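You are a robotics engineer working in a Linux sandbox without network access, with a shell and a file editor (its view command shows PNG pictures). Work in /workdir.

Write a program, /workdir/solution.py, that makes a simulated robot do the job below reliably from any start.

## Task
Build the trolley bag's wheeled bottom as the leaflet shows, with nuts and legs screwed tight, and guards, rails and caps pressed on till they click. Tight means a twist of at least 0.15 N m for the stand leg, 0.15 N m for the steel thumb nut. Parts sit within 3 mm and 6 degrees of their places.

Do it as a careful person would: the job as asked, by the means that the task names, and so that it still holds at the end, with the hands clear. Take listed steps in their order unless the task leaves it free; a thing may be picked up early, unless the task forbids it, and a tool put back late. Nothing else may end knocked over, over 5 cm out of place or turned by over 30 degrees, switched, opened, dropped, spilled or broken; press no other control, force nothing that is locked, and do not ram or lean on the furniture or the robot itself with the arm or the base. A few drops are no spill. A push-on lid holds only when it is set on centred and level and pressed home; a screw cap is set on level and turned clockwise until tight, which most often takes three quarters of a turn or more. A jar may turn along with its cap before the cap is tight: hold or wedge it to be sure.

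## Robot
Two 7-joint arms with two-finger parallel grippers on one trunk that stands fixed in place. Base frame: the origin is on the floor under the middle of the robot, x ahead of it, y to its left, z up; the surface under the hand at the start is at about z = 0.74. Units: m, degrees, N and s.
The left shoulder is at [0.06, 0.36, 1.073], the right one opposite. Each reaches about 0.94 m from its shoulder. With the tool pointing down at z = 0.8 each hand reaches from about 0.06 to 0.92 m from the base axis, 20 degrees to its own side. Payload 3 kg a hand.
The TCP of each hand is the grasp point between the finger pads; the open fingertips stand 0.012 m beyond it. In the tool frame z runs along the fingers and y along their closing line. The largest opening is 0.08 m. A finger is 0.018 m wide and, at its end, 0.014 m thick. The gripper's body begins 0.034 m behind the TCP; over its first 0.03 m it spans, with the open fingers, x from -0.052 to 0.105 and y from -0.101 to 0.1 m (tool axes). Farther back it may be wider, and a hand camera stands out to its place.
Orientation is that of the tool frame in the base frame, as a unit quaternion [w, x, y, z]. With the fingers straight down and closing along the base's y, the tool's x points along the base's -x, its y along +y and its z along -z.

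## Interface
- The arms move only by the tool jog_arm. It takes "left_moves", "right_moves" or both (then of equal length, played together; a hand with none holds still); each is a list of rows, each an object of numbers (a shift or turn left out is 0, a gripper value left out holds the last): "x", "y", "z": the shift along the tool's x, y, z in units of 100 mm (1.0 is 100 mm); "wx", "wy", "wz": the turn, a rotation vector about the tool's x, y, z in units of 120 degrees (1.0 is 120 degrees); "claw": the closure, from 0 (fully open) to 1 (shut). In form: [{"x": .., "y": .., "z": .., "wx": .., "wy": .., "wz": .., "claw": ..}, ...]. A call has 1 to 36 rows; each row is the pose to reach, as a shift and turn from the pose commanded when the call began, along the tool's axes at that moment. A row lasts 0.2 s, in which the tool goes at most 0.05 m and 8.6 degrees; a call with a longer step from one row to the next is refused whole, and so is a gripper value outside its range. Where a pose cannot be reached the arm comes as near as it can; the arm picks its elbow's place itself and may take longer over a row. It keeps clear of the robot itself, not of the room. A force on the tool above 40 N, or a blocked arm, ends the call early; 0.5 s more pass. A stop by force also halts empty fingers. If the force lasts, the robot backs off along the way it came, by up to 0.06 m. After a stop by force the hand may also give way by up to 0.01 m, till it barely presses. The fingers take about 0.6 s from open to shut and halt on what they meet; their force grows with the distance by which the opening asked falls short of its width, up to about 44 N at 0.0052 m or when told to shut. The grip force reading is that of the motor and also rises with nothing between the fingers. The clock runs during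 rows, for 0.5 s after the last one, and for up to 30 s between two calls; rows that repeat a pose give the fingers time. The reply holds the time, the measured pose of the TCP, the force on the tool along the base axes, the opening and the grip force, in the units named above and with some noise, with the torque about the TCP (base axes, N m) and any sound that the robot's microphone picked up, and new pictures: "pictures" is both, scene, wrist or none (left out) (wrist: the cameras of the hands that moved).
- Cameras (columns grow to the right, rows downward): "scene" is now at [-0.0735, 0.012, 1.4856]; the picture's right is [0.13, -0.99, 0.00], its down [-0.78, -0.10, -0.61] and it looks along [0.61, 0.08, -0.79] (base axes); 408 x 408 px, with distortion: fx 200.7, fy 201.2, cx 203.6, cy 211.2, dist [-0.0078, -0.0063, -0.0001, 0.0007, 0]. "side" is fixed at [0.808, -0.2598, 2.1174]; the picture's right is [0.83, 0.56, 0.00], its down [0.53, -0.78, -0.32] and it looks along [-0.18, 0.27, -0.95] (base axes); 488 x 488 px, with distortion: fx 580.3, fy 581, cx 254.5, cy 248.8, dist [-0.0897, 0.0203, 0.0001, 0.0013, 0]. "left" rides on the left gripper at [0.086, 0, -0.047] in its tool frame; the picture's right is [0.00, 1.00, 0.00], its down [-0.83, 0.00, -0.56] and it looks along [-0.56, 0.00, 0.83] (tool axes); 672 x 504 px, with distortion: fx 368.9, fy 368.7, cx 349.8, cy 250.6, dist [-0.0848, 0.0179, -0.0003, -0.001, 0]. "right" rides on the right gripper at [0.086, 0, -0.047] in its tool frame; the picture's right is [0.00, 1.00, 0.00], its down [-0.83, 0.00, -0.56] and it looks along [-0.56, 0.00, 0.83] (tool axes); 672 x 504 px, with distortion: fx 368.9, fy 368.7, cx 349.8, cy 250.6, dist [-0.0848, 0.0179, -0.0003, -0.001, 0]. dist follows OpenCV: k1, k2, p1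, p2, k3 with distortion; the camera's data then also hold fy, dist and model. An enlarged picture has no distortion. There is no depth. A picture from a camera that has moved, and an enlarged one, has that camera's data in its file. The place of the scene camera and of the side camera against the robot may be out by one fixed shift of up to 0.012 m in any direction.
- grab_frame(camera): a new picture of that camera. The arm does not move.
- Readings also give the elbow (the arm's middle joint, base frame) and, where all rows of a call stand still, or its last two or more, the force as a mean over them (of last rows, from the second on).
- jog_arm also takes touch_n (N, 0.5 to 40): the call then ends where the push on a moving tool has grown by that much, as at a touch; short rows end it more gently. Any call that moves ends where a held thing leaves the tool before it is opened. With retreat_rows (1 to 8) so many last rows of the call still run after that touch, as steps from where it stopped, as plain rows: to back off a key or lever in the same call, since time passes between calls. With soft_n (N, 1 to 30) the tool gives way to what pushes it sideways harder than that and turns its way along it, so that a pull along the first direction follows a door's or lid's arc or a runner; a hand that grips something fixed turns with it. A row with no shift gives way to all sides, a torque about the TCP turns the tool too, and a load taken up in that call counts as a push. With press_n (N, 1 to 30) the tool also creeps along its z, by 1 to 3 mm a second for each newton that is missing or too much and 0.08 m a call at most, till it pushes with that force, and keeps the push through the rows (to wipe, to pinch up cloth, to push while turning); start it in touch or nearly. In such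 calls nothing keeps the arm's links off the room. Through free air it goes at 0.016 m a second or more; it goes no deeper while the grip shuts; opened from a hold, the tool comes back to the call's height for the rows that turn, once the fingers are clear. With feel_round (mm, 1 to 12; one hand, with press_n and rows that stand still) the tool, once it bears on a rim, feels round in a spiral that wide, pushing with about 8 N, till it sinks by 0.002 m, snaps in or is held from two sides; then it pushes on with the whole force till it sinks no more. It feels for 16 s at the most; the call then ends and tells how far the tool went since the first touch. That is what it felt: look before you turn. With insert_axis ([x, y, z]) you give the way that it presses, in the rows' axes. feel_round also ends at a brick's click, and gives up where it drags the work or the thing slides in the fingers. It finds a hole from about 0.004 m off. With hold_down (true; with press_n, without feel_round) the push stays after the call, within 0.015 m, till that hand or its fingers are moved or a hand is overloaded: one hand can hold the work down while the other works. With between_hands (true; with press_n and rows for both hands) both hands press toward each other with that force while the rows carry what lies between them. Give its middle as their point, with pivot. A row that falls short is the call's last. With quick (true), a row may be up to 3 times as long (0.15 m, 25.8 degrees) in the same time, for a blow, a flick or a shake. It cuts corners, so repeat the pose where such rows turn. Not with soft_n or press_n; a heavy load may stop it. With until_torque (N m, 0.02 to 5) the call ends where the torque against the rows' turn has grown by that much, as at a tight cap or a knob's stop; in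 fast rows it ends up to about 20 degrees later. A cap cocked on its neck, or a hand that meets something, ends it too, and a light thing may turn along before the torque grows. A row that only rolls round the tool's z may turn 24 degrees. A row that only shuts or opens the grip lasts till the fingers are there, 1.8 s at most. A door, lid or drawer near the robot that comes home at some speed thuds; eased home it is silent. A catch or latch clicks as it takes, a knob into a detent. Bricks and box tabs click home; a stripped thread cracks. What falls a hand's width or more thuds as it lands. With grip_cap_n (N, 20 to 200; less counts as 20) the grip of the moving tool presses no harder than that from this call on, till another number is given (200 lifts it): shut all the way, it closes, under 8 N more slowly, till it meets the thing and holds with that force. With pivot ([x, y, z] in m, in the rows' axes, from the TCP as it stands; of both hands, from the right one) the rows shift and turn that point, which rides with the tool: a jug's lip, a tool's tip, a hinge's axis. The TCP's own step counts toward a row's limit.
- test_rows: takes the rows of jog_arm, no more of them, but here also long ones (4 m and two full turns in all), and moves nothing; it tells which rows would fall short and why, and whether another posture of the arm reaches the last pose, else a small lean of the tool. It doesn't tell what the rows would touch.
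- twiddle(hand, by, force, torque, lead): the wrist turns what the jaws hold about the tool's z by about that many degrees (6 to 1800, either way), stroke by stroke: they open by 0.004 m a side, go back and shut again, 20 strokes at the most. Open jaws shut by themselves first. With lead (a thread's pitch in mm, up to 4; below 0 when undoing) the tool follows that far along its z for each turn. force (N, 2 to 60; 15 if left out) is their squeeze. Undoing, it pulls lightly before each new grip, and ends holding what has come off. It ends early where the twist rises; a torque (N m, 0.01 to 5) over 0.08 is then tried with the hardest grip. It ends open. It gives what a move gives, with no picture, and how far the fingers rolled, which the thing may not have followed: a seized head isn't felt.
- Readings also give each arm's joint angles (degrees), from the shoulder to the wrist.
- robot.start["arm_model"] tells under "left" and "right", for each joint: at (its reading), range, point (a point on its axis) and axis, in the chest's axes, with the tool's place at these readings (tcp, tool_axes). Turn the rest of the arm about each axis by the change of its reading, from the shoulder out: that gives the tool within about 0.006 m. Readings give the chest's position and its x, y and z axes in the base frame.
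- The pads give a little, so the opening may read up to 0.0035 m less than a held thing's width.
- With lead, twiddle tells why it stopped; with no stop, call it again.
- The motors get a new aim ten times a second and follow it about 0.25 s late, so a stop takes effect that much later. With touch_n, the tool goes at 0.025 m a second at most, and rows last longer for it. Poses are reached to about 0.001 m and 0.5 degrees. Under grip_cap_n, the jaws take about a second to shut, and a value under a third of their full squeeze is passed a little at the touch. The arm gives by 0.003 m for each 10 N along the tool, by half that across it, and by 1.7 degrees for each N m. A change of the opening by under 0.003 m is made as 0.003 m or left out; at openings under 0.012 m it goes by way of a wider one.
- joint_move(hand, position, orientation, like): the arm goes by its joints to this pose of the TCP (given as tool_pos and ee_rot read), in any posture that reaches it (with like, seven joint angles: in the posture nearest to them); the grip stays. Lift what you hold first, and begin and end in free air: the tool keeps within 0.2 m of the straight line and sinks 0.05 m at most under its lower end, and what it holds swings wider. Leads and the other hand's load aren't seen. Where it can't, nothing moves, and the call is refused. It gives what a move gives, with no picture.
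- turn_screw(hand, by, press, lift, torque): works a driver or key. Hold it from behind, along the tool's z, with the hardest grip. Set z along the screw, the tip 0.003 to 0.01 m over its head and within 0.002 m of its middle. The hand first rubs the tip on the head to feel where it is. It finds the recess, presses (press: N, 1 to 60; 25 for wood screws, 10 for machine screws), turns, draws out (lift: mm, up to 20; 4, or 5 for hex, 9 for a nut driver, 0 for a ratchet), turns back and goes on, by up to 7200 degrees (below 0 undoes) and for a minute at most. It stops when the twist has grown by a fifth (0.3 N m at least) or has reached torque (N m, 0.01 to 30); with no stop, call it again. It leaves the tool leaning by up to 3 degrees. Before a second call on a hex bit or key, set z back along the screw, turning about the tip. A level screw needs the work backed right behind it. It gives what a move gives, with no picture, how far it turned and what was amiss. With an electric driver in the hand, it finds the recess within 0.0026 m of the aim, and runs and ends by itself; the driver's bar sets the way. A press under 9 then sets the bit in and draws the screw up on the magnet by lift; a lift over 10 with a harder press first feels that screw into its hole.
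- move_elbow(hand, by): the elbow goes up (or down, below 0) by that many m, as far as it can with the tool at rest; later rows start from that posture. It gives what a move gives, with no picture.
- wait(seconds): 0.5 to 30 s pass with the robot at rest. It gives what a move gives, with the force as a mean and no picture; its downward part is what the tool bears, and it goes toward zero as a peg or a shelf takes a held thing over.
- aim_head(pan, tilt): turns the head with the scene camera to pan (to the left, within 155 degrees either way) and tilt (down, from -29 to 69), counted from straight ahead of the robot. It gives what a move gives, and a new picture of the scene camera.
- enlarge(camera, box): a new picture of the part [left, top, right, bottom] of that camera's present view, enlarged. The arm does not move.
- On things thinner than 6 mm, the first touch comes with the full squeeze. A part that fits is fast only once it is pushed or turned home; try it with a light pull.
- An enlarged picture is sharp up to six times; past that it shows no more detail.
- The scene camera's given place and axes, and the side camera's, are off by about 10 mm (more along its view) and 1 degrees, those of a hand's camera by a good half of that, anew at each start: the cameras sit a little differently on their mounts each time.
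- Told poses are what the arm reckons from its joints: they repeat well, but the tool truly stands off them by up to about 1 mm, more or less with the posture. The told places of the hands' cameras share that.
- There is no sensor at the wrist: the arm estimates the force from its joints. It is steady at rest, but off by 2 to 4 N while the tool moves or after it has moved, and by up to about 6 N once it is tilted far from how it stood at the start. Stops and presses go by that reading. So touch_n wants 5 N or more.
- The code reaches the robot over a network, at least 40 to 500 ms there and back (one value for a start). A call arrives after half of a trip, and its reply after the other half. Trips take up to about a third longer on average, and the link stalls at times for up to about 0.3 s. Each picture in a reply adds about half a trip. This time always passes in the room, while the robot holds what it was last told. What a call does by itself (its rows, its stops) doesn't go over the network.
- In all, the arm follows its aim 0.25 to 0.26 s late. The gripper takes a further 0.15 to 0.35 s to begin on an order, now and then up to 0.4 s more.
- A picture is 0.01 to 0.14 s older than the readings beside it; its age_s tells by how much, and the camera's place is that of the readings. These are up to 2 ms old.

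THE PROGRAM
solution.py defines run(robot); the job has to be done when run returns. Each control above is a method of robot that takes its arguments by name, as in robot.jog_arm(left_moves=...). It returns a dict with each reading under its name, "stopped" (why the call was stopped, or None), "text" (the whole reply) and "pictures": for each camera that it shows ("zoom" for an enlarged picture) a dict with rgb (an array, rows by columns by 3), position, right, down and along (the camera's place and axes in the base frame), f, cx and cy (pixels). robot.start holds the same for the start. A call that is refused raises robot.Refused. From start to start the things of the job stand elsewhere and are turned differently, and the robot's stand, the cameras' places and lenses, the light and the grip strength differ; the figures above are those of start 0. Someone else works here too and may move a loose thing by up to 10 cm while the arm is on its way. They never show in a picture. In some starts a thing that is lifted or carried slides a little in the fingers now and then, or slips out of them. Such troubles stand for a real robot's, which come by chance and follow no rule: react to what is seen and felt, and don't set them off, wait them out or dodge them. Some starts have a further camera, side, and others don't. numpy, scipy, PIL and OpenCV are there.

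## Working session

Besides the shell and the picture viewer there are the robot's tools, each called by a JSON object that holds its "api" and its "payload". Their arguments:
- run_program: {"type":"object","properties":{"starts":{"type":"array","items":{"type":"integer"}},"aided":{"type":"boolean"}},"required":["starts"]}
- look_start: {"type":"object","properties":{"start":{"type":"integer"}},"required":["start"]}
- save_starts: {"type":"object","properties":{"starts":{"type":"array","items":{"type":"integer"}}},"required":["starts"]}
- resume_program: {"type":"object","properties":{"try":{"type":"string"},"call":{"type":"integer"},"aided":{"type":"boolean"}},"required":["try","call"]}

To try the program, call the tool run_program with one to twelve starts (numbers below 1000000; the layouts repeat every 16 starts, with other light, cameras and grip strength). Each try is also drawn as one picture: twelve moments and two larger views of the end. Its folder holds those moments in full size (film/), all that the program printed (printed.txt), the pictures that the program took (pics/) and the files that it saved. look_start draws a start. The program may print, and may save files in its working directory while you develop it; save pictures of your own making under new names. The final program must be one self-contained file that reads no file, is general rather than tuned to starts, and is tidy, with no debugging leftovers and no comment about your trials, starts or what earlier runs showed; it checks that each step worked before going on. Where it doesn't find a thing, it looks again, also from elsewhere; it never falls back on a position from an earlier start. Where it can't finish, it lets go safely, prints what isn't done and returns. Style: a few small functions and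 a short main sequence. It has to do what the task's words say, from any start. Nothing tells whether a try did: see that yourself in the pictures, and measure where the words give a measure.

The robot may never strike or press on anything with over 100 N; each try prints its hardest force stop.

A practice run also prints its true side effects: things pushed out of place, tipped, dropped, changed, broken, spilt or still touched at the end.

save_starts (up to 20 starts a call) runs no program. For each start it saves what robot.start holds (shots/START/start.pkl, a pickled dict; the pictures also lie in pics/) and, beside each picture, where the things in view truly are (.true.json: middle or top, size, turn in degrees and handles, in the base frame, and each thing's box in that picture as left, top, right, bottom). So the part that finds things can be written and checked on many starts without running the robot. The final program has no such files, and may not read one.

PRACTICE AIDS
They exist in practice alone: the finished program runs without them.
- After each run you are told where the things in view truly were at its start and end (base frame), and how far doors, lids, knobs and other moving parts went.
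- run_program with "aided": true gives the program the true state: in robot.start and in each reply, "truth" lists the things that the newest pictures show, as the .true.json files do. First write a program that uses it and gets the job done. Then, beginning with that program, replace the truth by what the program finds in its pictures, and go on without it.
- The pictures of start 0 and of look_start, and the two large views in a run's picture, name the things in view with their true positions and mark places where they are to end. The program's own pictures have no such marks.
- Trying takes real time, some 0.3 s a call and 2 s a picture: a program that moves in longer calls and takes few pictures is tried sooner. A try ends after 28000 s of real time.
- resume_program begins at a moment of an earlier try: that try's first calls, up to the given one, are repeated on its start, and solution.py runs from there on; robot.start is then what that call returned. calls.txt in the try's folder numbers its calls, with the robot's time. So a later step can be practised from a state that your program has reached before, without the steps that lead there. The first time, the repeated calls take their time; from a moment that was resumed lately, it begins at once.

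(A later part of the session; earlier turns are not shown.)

{"api": "run_program", "payload": {"starts": [17,18,19,20,21,22,23,25,26,27,30,31]}}

```text
start 17: the program ran to its end; ended at 2224 s after 1296 calls; force stops 0; side effects: none; picture: runs/022_start17/film.png
truly, at the start (base frame, m): wheel cradle middle [0.732, 0.34, 0.772], turned -84.0 degrees; trolley wheel middle [0.74, 0.132, 0.776], turned 4.0 degrees; red leg collar middle [0.475, 0.349, 0.751], turned -12.0 degrees; wheel cradle middle [0.725, 0.23, 0.772], turned -179.0 degrees; trolley wheel middle [0.65, 0.132, 0.776], turned 4.0 degrees; red leg collar middle [0.487, 0.252, 0.752], turned 84.0 degrees; kick plate middle [0.745, -0.335, 0.758], turned -90.0 degrees; teal grab handle middle [0.564, -0.307, 0.762], turned 81.0 degrees; steel thumb nut middle [0.634, -0.475, 0.754], turned 58.0 degrees; steel thumb nut middle [0.477, -0.515, 0.746], turned -140.0 degrees; steel thumb nut middle [0.562, -0.45, 0.754], turned -70.0 degrees; steel thumb nut middle [0.507, -0.428, 0.754], turned -115.0 degrees; red wheel guard middle [0.55, 0.339, 0.752], turned 94.0 degrees; red wheel guard middle [0.615, 0.242, 0.752], turned -55.0 degrees; stand leg middle [0.567, 0.117, 0.762], turned -101.0 degrees; stand leg middle [0.497, 0.132, 0.774], turned 90.0 degrees
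truly, at the end (base frame, m): wheel cradle middle [0.664, -0.188, 0.792], turned -90.0 degrees; trolley wheel middle [0.664, 0.028, 0.802], turned 0.0 degrees; red leg collar middle [0.551, -0.187, 0.772], turned 31.0 degrees; wheel cradle middle [0.664, 0.028, 0.792], turned -90.0 degrees; trolley wheel middle [0.663, -0.188, 0.802], turned -1.0 degrees; red leg collar middle [0.552, 0.029, 0.772], turned 72.0 degrees; kick plate middle [0.689, -0.08, 0.77], turned -90.0 degrees; teal grab handle middle [0.57, -0.079, 0.782], turned 90.0 degrees; steel thumb nut middle [0.614, -0.187, 0.779], turned 82.0 degrees; steel thumb nut middle [0.714, -0.188, 0.779], turned -65.0 degrees; steel thumb nut middle [0.715, 0.028, 0.779], turned -31.0 degrees; steel thumb nut middle [0.615, 0.029, 0.779], turned -111.0 degrees; red wheel guard middle [0.664, -0.188, 0.814], turned 90.0 degrees; red wheel guard middle [0.664, 0.028, 0.814], turned -91.0 degrees; stand leg middle [0.552, 0.029, 0.803], turned 41.0 degrees; stand leg middle [0.551, -0.187, 0.803], turned 114.0 degrees
Trying again: the fingers have missed the part.
Trying again: the right arm was stopped on its way.
Trying again: the leg is not on its thread.
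Trying again: the wheel has slipped in the fingers.

start 18: the program ran to its end; ended at 2478 s after 1359 calls; force stops 0; side effects: none; picture: runs/022_start18/film.png
truly, at the start (base frame, m): wheel cradle middle [0.615, 0.408, 0.772], turned -90.0 degrees; trolley wheel middle [0.64, 0.232, 0.776], turned 8.0 degrees; red leg collar middle [0.421, 0.472, 0.744], turned -130.0 degrees; wheel cradle middle [0.615, 0.32, 0.772], turned -90.0 degrees; trolley wheel middle [0.55, 0.232, 0.776], turned 8.0 degrees; red leg collar middle [0.398, 0.373, 0.752], turned -150.0 degrees; kick plate middle [0.645, -0.235, 0.758], turned -90.0 degrees; teal grab handle middle [0.469, -0.235, 0.762], turned -90.0 degrees; steel thumb nut middle [0.377, -0.411, 0.746], turned 2.0 degrees; steel thumb nut middle [0.381, -0.275, 0.754], turned 153.0 degrees; steel thumb nut middle [0.508, -0.333, 0.754], turned 143.0 degrees; steel thumb nut middle [0.535, -0.414, 0.746], turned 50.0 degrees; red wheel guard middle [0.482, 0.408, 0.752], turned -90.0 degrees; red wheel guard middle [0.491, 0.324, 0.752], turned 115.0 degrees; stand leg middle [0.489, 0.218, 0.762], turned -42.0 degrees; stand leg middle [0.377, 0.268, 0.762], turned -136.0 degrees
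truly, at the end (base frame, m): wheel cradle middle [0.571, 0.124, 0.792], turned -90.0 degrees; trolley wheel middle [0.571, -0.092, 0.802], turned -179.0 degrees; red leg collar middle [0.457, -0.091, 0.772], turned 108.0 degrees; wheel cradle middle [0.57, -0.092, 0.792], turned -89.0 degrees; trolley wheel middle [0.57, 0.125, 0.802], turned 0.0 degrees; red leg collar middle [0.457, 0.124, 0.772], turned -178.0 degrees; kick plate middle [0.595, 0.017, 0.77], turned -90.0 degrees; teal grab handle middle [0.475, 0.016, 0.782], turned -90.0 degrees; steel thumb nut middle [0.359, -0.564, 0.746], turned -115.0 degrees; steel thumb nut middle [0.62, 0.125, 0.779], turned -132.0 degrees; steel thumb nut middle [0.52, 0.124, 0.779], turned 158.0 degrees; steel thumb nut middle [0.621, -0.091, 0.779], turned 129.0 degrees; red wheel guard middle [0.571, 0.124, 0.814], turned -90.0 degrees; red wheel guard middle [0.57, -0.092, 0.814], turned 91.0 degrees; stand leg middle [0.458, -0.092, 0.803], turned 158.0 degrees; stand leg middle [0.457, 0.124, 0.803], turned 176.0 degrees
Trying again: the nut has slipped in the fingers.
Trying again: no nut is to be seen.
Trying again: no nut is to be seen.
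Trying again: no nut is to be seen.
Trying again: no nut is to be seen.
Trying again: no nut is to be seen.
Trying again: no nut is to be seen.
Trying again: the handle has slipped in the fingers.

start 19: the program ran to its end; ended at 2439 s after 1356 calls; force stops 0; side effects: none; picture: runs/022_start19/film.png
truly, at the start (base frame, m): wheel cradle middle [0.688, 0.45, 0.772], turned -6.0 degrees; trolley wheel middle [0.74, 0.232, 0.776], turned 2.0 degrees; red leg collar middle [0.479, 0.485, 0.744], turned 162.0 degrees; wheel cradle middle [0.805, 0.339, 0.77], turned -26.0 degrees; trolley wheel middle [0.65, 0.232, 0.776], turned 2.0 degrees; red leg collar middle [0.476, 0.349, 0.752], turned -58.0 degrees; kick plate middle [0.745, -0.235, 0.758], turned -90.0 degrees; teal grab handle middle [0.569, -0.235, 0.762], turned -90.0 degrees; steel thumb nut middle [0.476, -0.402, 0.746], turned 44.0 degrees; steel thumb nut middle [0.702, -0.346, 0.754], turned -142.0 degrees; steel thumb nut middle [0.472, -0.305, 0.754], turned -74.0 degrees; steel thumb nut middle [0.555, -0.367, 0.754], turned -39.0 degrees; red wheel guard middle [0.582, 0.408, 0.752], turned -90.0 degrees; red wheel guard middle [0.588, 0.329, 0.752], turned 92.0 degrees; stand leg middle [0.677, 0.302, 0.762], turned 52.0 degrees; stand leg middle [0.472, 0.289, 0.762], turned 87.0 degrees
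truly, at the end (base frame, m): wheel cradle middle [0.672, -0.092, 0.792], turned -91.0 degrees; trolley wheel middle [0.672, -0.092, 0.802], turned 179.0 degrees; red leg collar middle [0.559, -0.091, 0.772], turned 94.0 degrees; wheel cradle middle [0.673, 0.124, 0.792], turned -90.0 degrees; trolley wheel middle [0.673, 0.124, 0.802], turned 180.0 degrees; red leg collar middle [0.561, 0.124, 0.772], turned -45.0 degrees; kick plate middle [0.698, 0.015, 0.77], turned -90.0 degrees; teal grab handle middle [0.577, 0.016, 0.782], turned -90.0 degrees; steel thumb nut middle [0.724, 0.123, 0.779], turned 60.0 degrees; steel thumb nut middle [0.624, 0.124, 0.779], turned -133.0 degrees; steel thumb nut middle [0.722, -0.093, 0.779], turned -71.0 degrees; steel thumb nut middle [0.622, -0.092, 0.779], turned -10.0 degrees; red wheel guard middle [0.672, -0.092, 0.814], turned -91.0 degrees; red wheel guard middle [0.673, 0.124, 0.814], turned 90.0 degrees; stand leg middle [0.561, 0.124, 0.803], turned -26.0 degrees; stand leg middle [0.559, -0.092, 0.803], turned -49.0 degrees
Trying again: the nut is not where it was seen.

start 20: the program ran to its end; ended at 3611 s after 1494 calls; force stops 0; side effects: none; picture: runs/022_start20/film.png
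truly, at the start (base frame, m): wheel cradle middle [0.715, 0.308, 0.772], turned -90.0 degrees; trolley wheel middle [0.74, 0.132, 0.776], turned 8.0 degrees; red leg collar middle [0.492, 0.356, 0.749], turned -11.0 degrees; wheel cradle middle [0.715, 0.22, 0.772], turned -90.0 degrees; trolley wheel middle [0.65, 0.132, 0.776], turned 8.0 degrees; red leg collar middle [0.467, 0.271, 0.752], turned -117.0 degrees; kick plate middle [0.745, -0.335, 0.758], turned -90.0 degrees; teal grab handle middle [0.567, -0.358, 0.762], turned -113.0 degrees; steel thumb nut middle [0.723, -0.495, 0.75], turned 128.0 degrees; steel thumb nut middle [0.463, -0.485, 0.752], turned -108.0 degrees; steel thumb nut middle [0.604, -0.459, 0.754], turned 106.0 degrees; steel thumb nut middle [0.549, -0.509, 0.746], turned 137.0 degrees; red wheel guard middle [0.594, 0.309, 0.752], turned 28.0 degrees; red wheel guard middle [0.582, 0.22, 0.752], turned -90.0 degrees; stand leg middle [0.553, 0.092, 0.761], turned -77.0 degrees; stand leg middle [0.464, 0.17, 0.761], turned 79.0 degrees
truly, at the end (base frame, m): wheel cradle middle [0.671, 0.027, 0.792], turned -90.0 degrees; trolley wheel middle [0.669, -0.191, 0.802], turned 180.0 degrees; red leg collar middle [0.557, 0.028, 0.772], turned 1.0 degrees; wheel cradle middle [0.669, -0.19, 0.792], turned -90.0 degrees; trolley wheel middle [0.672, 0.028, 0.802], turned 180.0 degrees; red leg collar middle [0.556, -0.188, 0.772], turned 168.0 degrees; kick plate middle [0.695, -0.082, 0.77], turned 90.0 degrees; teal grab handle middle [0.575, -0.081, 0.782], turned -90.0 degrees; steel thumb nut middle [0.717, -0.717, 0.752], turned 148.0 degrees; steel thumb nut middle [0.442, -0.606, 0.746], turned -164.0 degrees; steel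 thumb nut middle [0.603, -0.692, 0.754], turned 110.0 degrees; steel thumb nut middle [0.551, -0.735, 0.746], turned 148.0 degrees; red wheel guard middle [0.671, 0.027, 0.814], turned 90.0 degrees; red wheel guard middle [0.669, -0.19, 0.814], turned -90.0 degrees; stand leg middle [0.557, 0.028, 0.803], turned -11.0 degrees; stand leg middle [0.556, -0.188, 0.803], turned -122.0 degrees
Trying again: the cradle has slipped in the fingers.
Trying again: no nut is to be seen.
Trying again: no nut is to be seen.
Trying again: no nut is to be seen.
Trying again: no nut is to be seen.
Trying again: no nut is to be seen.
Trying again: no nut is to be seen.
Trying again: no nut is to be seen.
Trying again: no nut is to be seen.
Trying again: no nut is to be seen.
Trying again: no nut is to be seen.
Trying again: no nut is to be seen.
Trying again: no nut is to be seen.
Trying again: no nut is to be seen.
Trying again: no nut is to be seen.
Trying again: no nut is to be seen.
Trying again: no nut is to be seen.
Trying again: no nut is to be seen.
Trying again: no nut is to be seen.
Trying again: no nut is to be seen.
Trying again: no nut is to be seen.
Trying again: no nut is to be seen.
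Trying again: no nut is to be seen.
Trying again: no nut is to be seen.
Trying again: no nut is to be seen.
Trying again: the leg is not on its thread.
Trying again: the leg is not on its thread.
Trying again: the base has moved.
Trying again: the leg is not on its thread.
Trying again: the leg is not on its thread.
Trying again: the base has moved.
Trying again: the leg does not sit in its place.

start 21: the program ran to its end; ended at 2903 s after 1394 calls; force stops 0; side effects: none; picture: runs/022_start21/film.png
truly, at the start (base frame, m): wheel cradle middle [0.731, 0.535, 0.772], turned -100.0 degrees; trolley wheel middle [0.69, 0.332, 0.776], turned 3.0 degrees; red leg collar middle [0.402, 0.514, 0.749], turned -21.0 degrees; wheel cradle middle [0.721, 0.429, 0.772], turned -93.0 degrees; trolley wheel middle [0.6, 0.332, 0.776], turned 3.0 degrees; red leg collar middle [0.407, 0.399, 0.751], turned 54.0 degrees; kick plate middle [0.695, -0.135, 0.758], turned -90.0 degrees; teal grab handle middle [0.519, -0.135, 0.762], turned -90.0 degrees; steel thumb nut middle [0.549, -0.319, 0.746], turned -107.0 degrees; steel thumb nut middle [0.588, -0.262, 0.754], turned -160.0 degrees; steel thumb nut middle [0.448, -0.211, 0.754], turned 56.0 degrees; steel thumb nut middle [0.49, -0.32, 0.746], turned 96.0 degrees; red wheel guard middle [0.532, 0.508, 0.752], turned -90.0 degrees; red wheel guard middle [0.532, 0.42, 0.752], turned -90.0 degrees; stand leg middle [0.609, 0.443, 0.762], turned 121.0 degrees; stand leg middle [0.43, 0.33, 0.762], turned 172.0 degrees
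truly, at the end (base frame, m): wheel cradle middle [0.615, 0.013, 0.792], turned -90.0 degrees; trolley wheel middle [0.616, 0.013, 0.802], turned 180.0 degrees; red leg collar middle [0.502, 0.014, 0.772], turned -51.0 degrees; wheel cradle middle [0.617, 0.228, 0.792], turned -91.0 degrees; trolley wheel middle [0.618, 0.23, 0.802], turned 179.0 degrees; red leg collar middle [0.504, 0.23, 0.772], turned 20.0 degrees; kick plate middle [0.641, 0.121, 0.77], turned -91.0 degrees; teal grab handle middle [0.521, 0.121, 0.782], turned -90.0 degrees; steel thumb nut middle [0.667, 0.228, 0.779], turned -52.0 degrees; steel thumb nut middle [0.565, 0.013, 0.779], turned -144.0 degrees; steel thumb nut middle [0.567, 0.229, 0.779], turned 102.0 degrees; steel thumb nut middle [0.665, 0.012, 0.779], turned 60.0 degrees; red wheel guard middle [0.617, 0.228, 0.814], turned -91.0 degrees; red wheel guard middle [0.615, 0.013, 0.814], turned -90.0 degrees; stand leg middle [0.504, 0.23, 0.803], turned -1.0 degrees; stand leg middle [0.502, 0.014, 0.803], turned -11.0 degrees
Trying again: the left arm was stopped on its way.
Trying again: the left arm was stopped on its way.
Trying again: the fingers do not get down to the part.

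start 22: the program ran to its end; ended at 2940 s after 1425 calls; force stops 0; side effects: none; picture: runs/022_start22/film.png
truly, at the start (base frame, m): wheel cradle middle [0.815, 0.508, 0.772], turned -90.0 degrees; trolley wheel middle [0.84, 0.332, 0.776], turned 2.0 degrees; red leg collar middle [0.567, 0.479, 0.752], turned 1.0 degrees; wheel cradle middle [0.885, 0.436, 0.772], turned -97.0 degrees; trolley wheel middle [0.75, 0.332, 0.776], turned 3.0 degrees; red leg collar middle [0.581, 0.583, 0.744], turned -133.0 degrees; kick plate middle [0.845, -0.135, 0.758], turned -90.0 degrees; teal grab handle middle [0.669, -0.135, 0.762], turned -90.0 degrees; steel thumb nut middle [0.85, -0.291, 0.752], turned -178.0 degrees; steel thumb nut middle [0.661, -0.318, 0.746], turned 97.0 degrees; steel thumb nut middle [0.572, -0.268, 0.754], turned 28.0 degrees; steel thumb nut middle [0.629, -0.255, 0.754], turned 90.0 degrees; red wheel guard middle [0.689, 0.531, 0.752], turned 22.0 degrees; red wheel guard middle [0.682, 0.42, 0.752], turned -90.0 degrees; stand leg middle [0.757, 0.427, 0.762], turned -72.0 degrees; stand leg middle [0.616, 0.342, 0.762], turned -55.0 degrees
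truly, at the end (base frame, m): wheel cradle middle [0.766, 0.014, 0.792], turned -91.0 degrees; trolley wheel middle [0.766, 0.013, 0.802], turned 179.0 degrees; red leg collar middle [0.653, 0.016, 0.772], turned -41.0 degrees; wheel cradle middle [0.77, 0.23, 0.792], turned -91.0 degrees; trolley wheel middle [0.769, 0.23, 0.802], turned -1.0 degrees; red leg collar middle [0.656, 0.232, 0.772], turned 177.0 degrees; kick plate middle [0.794, 0.123, 0.77], turned 89.0 degrees; teal grab handle middle [0.672, 0.123, 0.782], turned -91.0 degrees; steel thumb nut middle [0.716, 0.015, 0.779], turned 0.0 degrees; steel thumb nut middle [0.816, 0.014, 0.779], turned 47.0 degrees; steel thumb nut middle [0.819, 0.23, 0.779], turned 102.0 degrees; steel thumb nut middle [0.719, 0.231, 0.779], turned 114.0 degrees; red wheel guard middle [0.766, 0.014, 0.814], turned 89.0 degrees; red wheel guard middle [0.77, 0.23, 0.814], turned -91.0 degrees; stand leg middle [0.656, 0.232, 0.803], turned -22.0 degrees; stand leg middle [0.653, 0.016, 0.803], turned -28.0 degrees
Trying again: the rail is not where it was seen.
Trying again: the leg is not on its thread.
Trying again: the guard does not sit in its place.

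start 23: the program ran to its end; ended at 2582 s after 1423 calls; force stops 0; side effects: none; picture: runs/022_start23/film.png
truly, at the start (base frame, m): wheel cradle middle [0.715, 0.508, 0.772], turned -90.0 degrees; trolley wheel middle [0.74, 0.332, 0.776], turned 7.0 degrees; red leg collar middle [0.471, 0.452, 0.752], turned 170.0 degrees; wheel cradle middle [0.715, 0.42, 0.772], turned -90.0 degrees; trolley wheel middle [0.65, 0.332, 0.776], turned 7.0 degrees; red leg collar middle [0.46, 0.584, 0.744], turned 168.0 degrees; kick plate middle [0.745, -0.135, 0.758], turned -90.0 degrees; teal grab handle middle [0.569, -0.135, 0.762], turned -90.0 degrees; steel thumb nut middle [0.482, -0.221, 0.754], turned -110.0 degrees; steel thumb nut middle [0.76, -0.289, 0.752], turned 28.0 degrees; steel thumb nut middle [0.553, -0.315, 0.746], turned 62.0 degrees; steel thumb nut middle [0.608, -0.319, 0.746], turned 158.0 degrees; red wheel guard middle [0.582, 0.508, 0.752], turned -90.0 degrees; red wheel guard middle [0.582, 0.42, 0.752], turned -90.0 degrees; stand leg middle [0.566, 0.356, 0.762], turned 0.0 degrees; stand leg middle [0.502, 0.394, 0.762], turned -9.0 degrees
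truly, at the end (base frame, m): wheel cradle middle [0.668, 0.228, 0.792], turned -91.0 degrees; trolley wheel middle [0.668, 0.228, 0.802], turned -1.0 degrees; red leg collar middle [0.555, 0.229, 0.772], turned -179.0 degrees; wheel cradle middle [0.665, 0.011, 0.792], turned -90.0 degrees; trolley wheel middle [0.665, 0.011, 0.802], turned 0.0 degrees; red leg collar middle [0.554, 0.013, 0.772], turned 107.0 degrees; kick plate middle [0.692, 0.119, 0.77], turned -91.0 degrees; teal grab handle middle [0.573, 0.121, 0.782], turned -91.0 degrees; steel thumb nut middle [0.718, 0.227, 0.779], turned -42.0 degrees; steel thumb nut middle [0.616, 0.012, 0.779], turned -35.0 degrees; steel thumb nut middle [0.716, 0.011, 0.779], turned 15.0 degrees; steel thumb nut middle [0.618, 0.228, 0.779], turned -171.0 degrees; red wheel guard middle [0.668, 0.228, 0.814], turned -91.0 degrees; red wheel guard middle [0.665, 0.011, 0.814], turned -90.0 degrees; stand leg middle [0.553, 0.013, 0.803], turned -43.0 degrees; stand leg middle [0.555, 0.229, 0.803], turned -17.0 degrees
Trying again: the leg is not on its thread.

start 25: the program crashed; ended at 2748 s after 1209 calls; force stops 0; side effects: none; picture: runs/022_start25/film.png
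truly, at the start (base frame, m): wheel cradle middle [0.626, 0.449, 0.772], turned 77.0 degrees; trolley wheel middle [0.59, 0.282, 0.776], turned 9.0 degrees; red leg collar middle [0.31, 0.481, 0.752], turned -145.0 degrees; wheel cradle middle [0.565, 0.37, 0.772], turned -90.0 degrees; trolley wheel middle [0.5, 0.282, 0.776], turned 9.0 degrees; red leg collar middle [0.305, 0.336, 0.75], turned -41.0 degrees; kick plate middle [0.595, -0.185, 0.758], turned -90.0 degrees; teal grab handle middle [0.419, -0.185, 0.762], turned -90.0 degrees; steel thumb nut middle [0.388, -0.366, 0.746], turned 117.0 degrees; steel thumb nut middle [0.556, -0.331, 0.754], turned -85.0 degrees; steel thumb nut middle [0.49, -0.364, 0.746], turned -99.0 degrees; steel thumb nut middle [0.618, -0.305, 0.754], turned 173.0 degrees; red wheel guard middle [0.432, 0.458, 0.752], turned -90.0 degrees; red wheel guard middle [0.432, 0.37, 0.752], turned -90.0 degrees; stand leg middle [0.423, 0.296, 0.762], turned 135.0 degrees; stand leg middle [0.368, 0.277, 0.762], turned -85.0 degrees
truly, at the end (base frame, m): wheel cradle middle [0.526, 0.177, 0.792], turned 89.0 degrees; trolley wheel middle [0.59, 0.282, 0.776], turned 13.0 degrees; red leg collar middle [0.413, 0.178, 0.772], turned 151.0 degrees; wheel cradle middle [0.524, -0.039, 0.792], turned -91.0 degrees; trolley wheel middle [0.5, 0.282, 0.776], turned 13.0 degrees; red leg collar middle [0.305, 0.336, 0.75], turned -41.0 degrees; kick plate middle [0.55, 0.068, 0.77], turned 89.0 degrees; teal grab handle middle [0.431, 0.071, 0.782], turned -90.0 degrees; steel thumb nut middle [0.474, -0.038, 0.779], turned -81.0 degrees; steel thumb nut middle [0.476, 0.178, 0.779], turned 62.0 degrees; steel thumb nut middle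 [0.576, 0.177, 0.779], turned 162.0 degrees; red wheel guard middle [0.432, 0.458, 0.752], turned -90.0 degrees; red wheel guard middle [0.432, 0.37, 0.752], turned -90.0 degrees; stand leg middle [0.425, 0.298, 0.761], turned 55.0 degrees; stand leg middle [0.37, 0.277, 0.762], turned -16.0 degrees; skid rail middle [0.568, 0.069, 0.779], turned -90.0 degrees
oved).
Trying again: the right arm refuses a move (it found no way there; nothing moved).
Trying again: the right arm refuses a move (it found no way there; nothing moved).
Trying again: the right arm refuses a move (it found no way there; nothing moved).
Trying again: the right arm refuses a move (it found no way there; nothing moved).
Trying again: the right arm refuses a move (it found no way there; nothing moved).
Trying again: the right arm refuses a move (it found no way there; nothing moved).
Trying again: the right arm refuses a move (it found no way there; nothing moved).
Trying again: the right arm refuses a move (it found no way there; nothing moved).
Trying again: the right arm refuses a move (it found no way there; nothing moved).
Trying again: the right arm refuses a move (it found no way there; nothing moved).
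Trying again: the right arm refuses a move (it found no way there; nothing moved).
Trying again: the right arm refuses a move (it found no way there; nothing moved).
Trying again: the right arm refuses a move (it found no way there; nothing moved).
Traceback (most recent call last):
  File "solution.py", line 866, in call
    self.reading = {**self.reading, **control(**arguments)}
                                      ~~~~~~~^^^^^^^^^^^^^
Refused: it found no way there; nothing moved

The above exception was the direct cause of the following exception:

Traceback (most recent call last):
  File "solution.py", line 1600, in run
    arm.park()
    ~~~~~~~~^^
  File "solution.py", line 954, in park
    self.call(self.robot.joint_move, hand=self.side, position=self.read("tool_pos"),
    ~~~~~~~~~^^^^^^^^^^^^^^^^^^^^^^^^^^^^^^^^^^^^^^^^^^^^^^^^^^^^^^^^^^^^^^^^^^^^^^^
  File "solution.py", line 868, in call
    raise Trouble(f"the {self.side} arm refuses a move ({refusal})") from refusal
<run_path>.Trouble: the right arm refuses a move (it found no way there; nothing moved)

start 26: the program ran to its end; ended at 2223 s after 1236 calls; force stops 0; side effects: none; picture: runs/022_start26/film.png
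truly, at the start (base frame, m): wheel cradle middle [0.677, 0.455, 0.771], turned 82.0 degrees; trolley wheel middle [0.64, 0.232, 0.776], turned 7.0 degrees; red leg collar middle [0.393, 0.408, 0.752], turned -90.0 degrees; wheel cradle middle [0.615, 0.32, 0.772], turned -90.0 degrees; trolley wheel middle [0.55, 0.232, 0.776], turned 7.0 degrees; red leg collar middle [0.393, 0.32, 0.752], turned -90.0 degrees; kick plate middle [0.645, -0.235, 0.758], turned -90.0 degrees; teal grab handle middle [0.469, -0.235, 0.762], turned -90.0 degrees; steel thumb nut middle [0.518, -0.416, 0.746], turned -175.0 degrees; steel thumb nut middle [0.42, -0.35, 0.754], turned -87.0 degrees; steel thumb nut middle [0.382, -0.394, 0.75], turned 103.0 degrees; steel thumb nut middle [0.675, -0.391, 0.751], turned -165.0 degrees; red wheel guard middle [0.482, 0.408, 0.752], turned -90.0 degrees; red wheel guard middle [0.482, 0.32, 0.752], turned -90.0 degrees; stand leg middle [0.465, 0.232, 0.774], turned 90.0 degrees; stand leg middle [0.406, 0.267, 0.761], turned 52.0 degrees
truly, at the end (base frame, m): wheel cradle middle [0.576, -0.088, 0.792], turned 90.0 degrees; trolley wheel middle [0.575, -0.087, 0.802], turned 0.0 degrees; red leg collar middle [0.463, -0.088, 0.772], turned -135.0 degrees; wheel cradle middle [0.577, 0.128, 0.792], turned -90.0 degrees; trolley wheel middle [0.577, 0.129, 0.802], turned 180.0 degrees; red leg collar middle [0.464, 0.129, 0.772], turned -92.0 degrees; kick plate middle [0.602, 0.02, 0.77], turned -90.0 degrees; teal grab handle middle [0.482, 0.021, 0.782], turned -90.0 degrees; steel thumb nut middle [0.627, 0.128, 0.779], turned -97.0 degrees; steel thumb nut middle [0.527, 0.128, 0.779], turned 80.0 degrees; steel thumb nut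 middle [0.626, -0.088, 0.779], turned 49.0 degrees; steel thumb nut middle [0.526, -0.088, 0.779], turned 155.0 degrees; red wheel guard middle [0.577, 0.128, 0.814], turned -90.0 degrees; red wheel guard middle [0.576, -0.088, 0.814], turned -90.0 degrees; stand leg middle [0.463, -0.088, 0.803], turned 131.0 degrees; stand leg middle [0.464, 0.128, 0.803], turned -6.0 degrees

start 27: the program ran to its end; ended at 2525 s after 1292 calls; force stops 1, the hardest at 40 N; side effects: none; picture: runs/022_start27/film.png
truly, at the start (base frame, m): wheel cradle middle [0.665, 0.308, 0.772], turned -90.0 degrees; trolley wheel middle [0.69, 0.132, 0.776], turned 3.0 degrees; red leg collar middle [0.41, 0.373, 0.744], turned -115.0 degrees; wheel cradle middle [0.665, 0.22, 0.772], turned -90.0 degrees; trolley wheel middle [0.6, 0.132, 0.776], turned 3.0 degrees; red leg collar middle [0.429, 0.232, 0.752], turned 138.0 degrees; kick plate middle [0.696, -0.334, 0.758], turned -90.0 degrees; teal grab handle middle [0.52, -0.335, 0.762], turned -90.0 degrees; steel thumb nut middle [0.478, -0.518, 0.746], turned -145.0 degrees; steel thumb nut middle [0.48, -0.403, 0.754], turned 87.0 degrees; steel thumb nut middle [0.551, -0.484, 0.754], turned -72.0 degrees; steel thumb nut middle [0.707, -0.433, 0.754], turned -128.0 degrees; red wheel guard middle [0.532, 0.308, 0.752], turned -90.0 degrees; red wheel guard middle [0.53, 0.241, 0.752], turned 95.0 degrees; stand leg middle [0.515, 0.132, 0.774], turned 90.0 degrees; stand leg middle [0.451, 0.315, 0.762], turned 110.0 degrees
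truly, at the end (base frame, m): wheel cradle middle [0.616, -0.189, 0.792], turned -90.0 degrees; trolley wheel middle [0.617, -0.188, 0.802], turned -180.0 degrees; red leg collar middle [0.503, -0.191, 0.772], turned -118.0 degrees; wheel cradle middle [0.613, 0.028, 0.792], turned -89.0 degrees; trolley wheel middle [0.614, 0.028, 0.802], turned -179.0 degrees; red leg collar middle [0.5, 0.026, 0.772], turned 121.0 degrees; kick plate middle [0.639, -0.081, 0.77], turned -89.0 degrees; teal grab handle middle [0.52, -0.081, 0.782], turned -89.0 degrees; steel thumb nut middle [0.564, 0.027, 0.779], turned -94.0 degrees; steel thumb nut middle [0.664, 0.028, 0.779], turned 121.0 degrees; steel thumb nut middle [0.666, -0.188, 0.779], turned -42.0 degrees; steel thumb nut middle [0.566, -0.189, 0.779], turned -59.0 degrees; red wheel guard middle [0.616, -0.189, 0.814], turned -89.0 degrees; red wheel guard middle [0.613, 0.028, 0.814], turned 90.0 degrees; stand leg middle [0.53, -0.159, 0.781], turned -81.0 degrees; stand leg middle [0.501, 0.026, 0.803], turned -46.0 degrees
Trying again: the rail has slipped in the fingers.
Trying again: the base has moved.
Trying again: the base has moved.
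Trying again: the leg is not on its thread.
Trying again: no leg is to be seen.
Trying again: no leg is to be seen.
Trying again: the leg is no longer where it was.

start 30: the program ran to its end; ended at 2206 s after 1319 calls; force stops 0; side effects: none; picture: runs/022_start30/film.png
truly, at the start (base frame, m): wheel cradle middle [0.702, 0.334, 0.771], turned -47.0 degrees; trolley wheel middle [0.64, 0.132, 0.776], turned 6.0 degrees; red leg collar middle [0.358, 0.284, 0.751], turned 117.0 degrees; wheel cradle middle [0.615, 0.22, 0.772], turned -90.0 degrees; trolley wheel middle [0.55, 0.132, 0.776], turned 6.0 degrees; red leg collar middle [0.393, 0.22, 0.752], turned -90.0 degrees; kick plate middle [0.645, -0.335, 0.758], turned -90.0 degrees; teal grab handle middle [0.427, -0.369, 0.762], turned -133.0 degrees; steel thumb nut middle [0.615, -0.505, 0.746], turned -92.0 degrees; steel thumb nut middle [0.663, -0.468, 0.754], turned 147.0 degrees; steel thumb nut middle [0.497, -0.49, 0.752], turned -113.0 degrees; steel thumb nut middle [0.379, -0.459, 0.754], turned 157.0 degrees; red wheel guard middle [0.449, 0.335, 0.752], turned -136.0 degrees; red wheel guard middle [0.482, 0.22, 0.752], turned -90.0 degrees; stand leg middle [0.381, 0.106, 0.762], turned 170.0 degrees; stand leg middle [0.372, 0.373, 0.754], turned 7.0 degrees
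truly, at the end (base frame, m): wheel cradle middle [0.568, -0.2, 0.792], turned -91.0 degrees; trolley wheel middle [0.568, -0.2, 0.802], turned 179.0 degrees; red leg collar middle [0.455, -0.197, 0.772], turned 134.0 degrees; wheel cradle middle [0.571, 0.016, 0.792], turned -91.0 degrees; trolley wheel middle [0.572, 0.016, 0.802], turned 179.0 degrees; red leg collar middle [0.459, 0.019, 0.772], turned -107.0 degrees; kick plate middle [0.594, -0.092, 0.77], turned -91.0 degrees; teal grab handle middle [0.475, -0.089, 0.782], turned -91.0 degrees; steel thumb nut middle [0.521, 0.017, 0.779], turned 7.0 degrees; steel thumb nut middle [0.618, -0.2, 0.779], turned 159.0 degrees; steel thumb nut middle [0.518, -0.198, 0.779], turned 175.0 degrees; steel thumb nut middle [0.621, 0.016, 0.779], turned -176.0 degrees; red wheel guard middle [0.568, -0.2, 0.814], turned -90.0 degrees; red wheel guard middle [0.571, 0.016, 0.814], turned -91.0 degrees; stand leg middle [0.458, 0.019, 0.803], turned -68.0 degrees; stand leg middle [0.455, -0.197, 0.803], turned 100.0 degrees
Trying again: the collar does not sit in its place.

start 31: the program ran to its end; ended at 2477 s after 1257 calls; force stops 0; side effects: none; picture: runs/022_start31/film.png
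truly, at the start (base frame, m): wheel cradle middle [0.777, 0.425, 0.772], turned 130.0 degrees; trolley wheel middle [0.74, 0.232, 0.776], turned 7.0 degrees; red leg collar middle [0.477, 0.426, 0.752], turned -106.0 degrees; wheel cradle middle [0.715, 0.32, 0.772], turned -90.0 degrees; trolley wheel middle [0.65, 0.232, 0.776], turned 7.0 degrees; red leg collar middle [0.455, 0.361, 0.75], turned -146.0 degrees; kick plate middle [0.745, -0.235, 0.758], turned -90.0 degrees; teal grab handle middle [0.569, -0.235, 0.762], turned -90.0 degrees; steel thumb nut middle [0.738, -0.393, 0.751], turned -64.0 degrees; steel thumb nut middle [0.526, -0.41, 0.746], turned 12.0 degrees; steel thumb nut middle [0.478, -0.419, 0.746], turned -97.0 degrees; steel thumb nut middle [0.526, -0.311, 0.754], turned 89.0 degrees; red wheel guard middle [0.563, 0.4, 0.752], turned 108.0 degrees; red wheel guard middle [0.582, 0.32, 0.752], turned -90.0 degrees; stand leg middle [0.565, 0.232, 0.774], turned 90.0 degrees; stand leg middle [0.497, 0.232, 0.774], turned 90.0 degrees
truly, at the end (base frame, m): wheel cradle middle [0.666, 0.121, 0.792], turned 84.0 degrees; trolley wheel middle [0.646, -0.093, 0.802], turned 174.0 degrees; wheel cradle middle [0.646, -0.094, 0.792], turned -96.0 degrees; trolley wheel middle [0.667, 0.12, 0.802], turned 174.0 degrees; red leg collar middle [0.555, 0.133, 0.772], turned 179.0 degrees; kick plate middle [0.682, 0.012, 0.77], turned -96.0 degrees; teal grab handle middle [0.561, 0.023, 0.782], turned -95.0 degrees; steel thumb nut middle [0.597, -0.088, 0.779], turned -30.0 degrees; steel thumb nut middle [0.696, -0.098, 0.779], turned -62.0 degrees; steel thumb nut middle [0.617, 0.127, 0.779], turned -140.0 degrees; steel thumb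 nut middle [0.717, 0.117, 0.779], turned 165.0 degrees; red wheel guard middle [0.646, -0.094, 0.814], turned 84.0 degrees; red wheel guard middle [0.666, 0.121, 0.814], turned -95.0 degrees; stand leg middle [0.534, -0.082, 0.803], turned 144.0 degrees; stand leg middle [0.555, 0.133, 0.803], turned 127.0 degrees; skid rail middle [0.664, 0.014, 0.779], turned -96.0 degrees
Trying again: the nut is not on its thread.
Trying again: the leg is not on its thread.
Trying again: the leg is not on its thread.
Trying again: the guard has slipped in the fingers.
```

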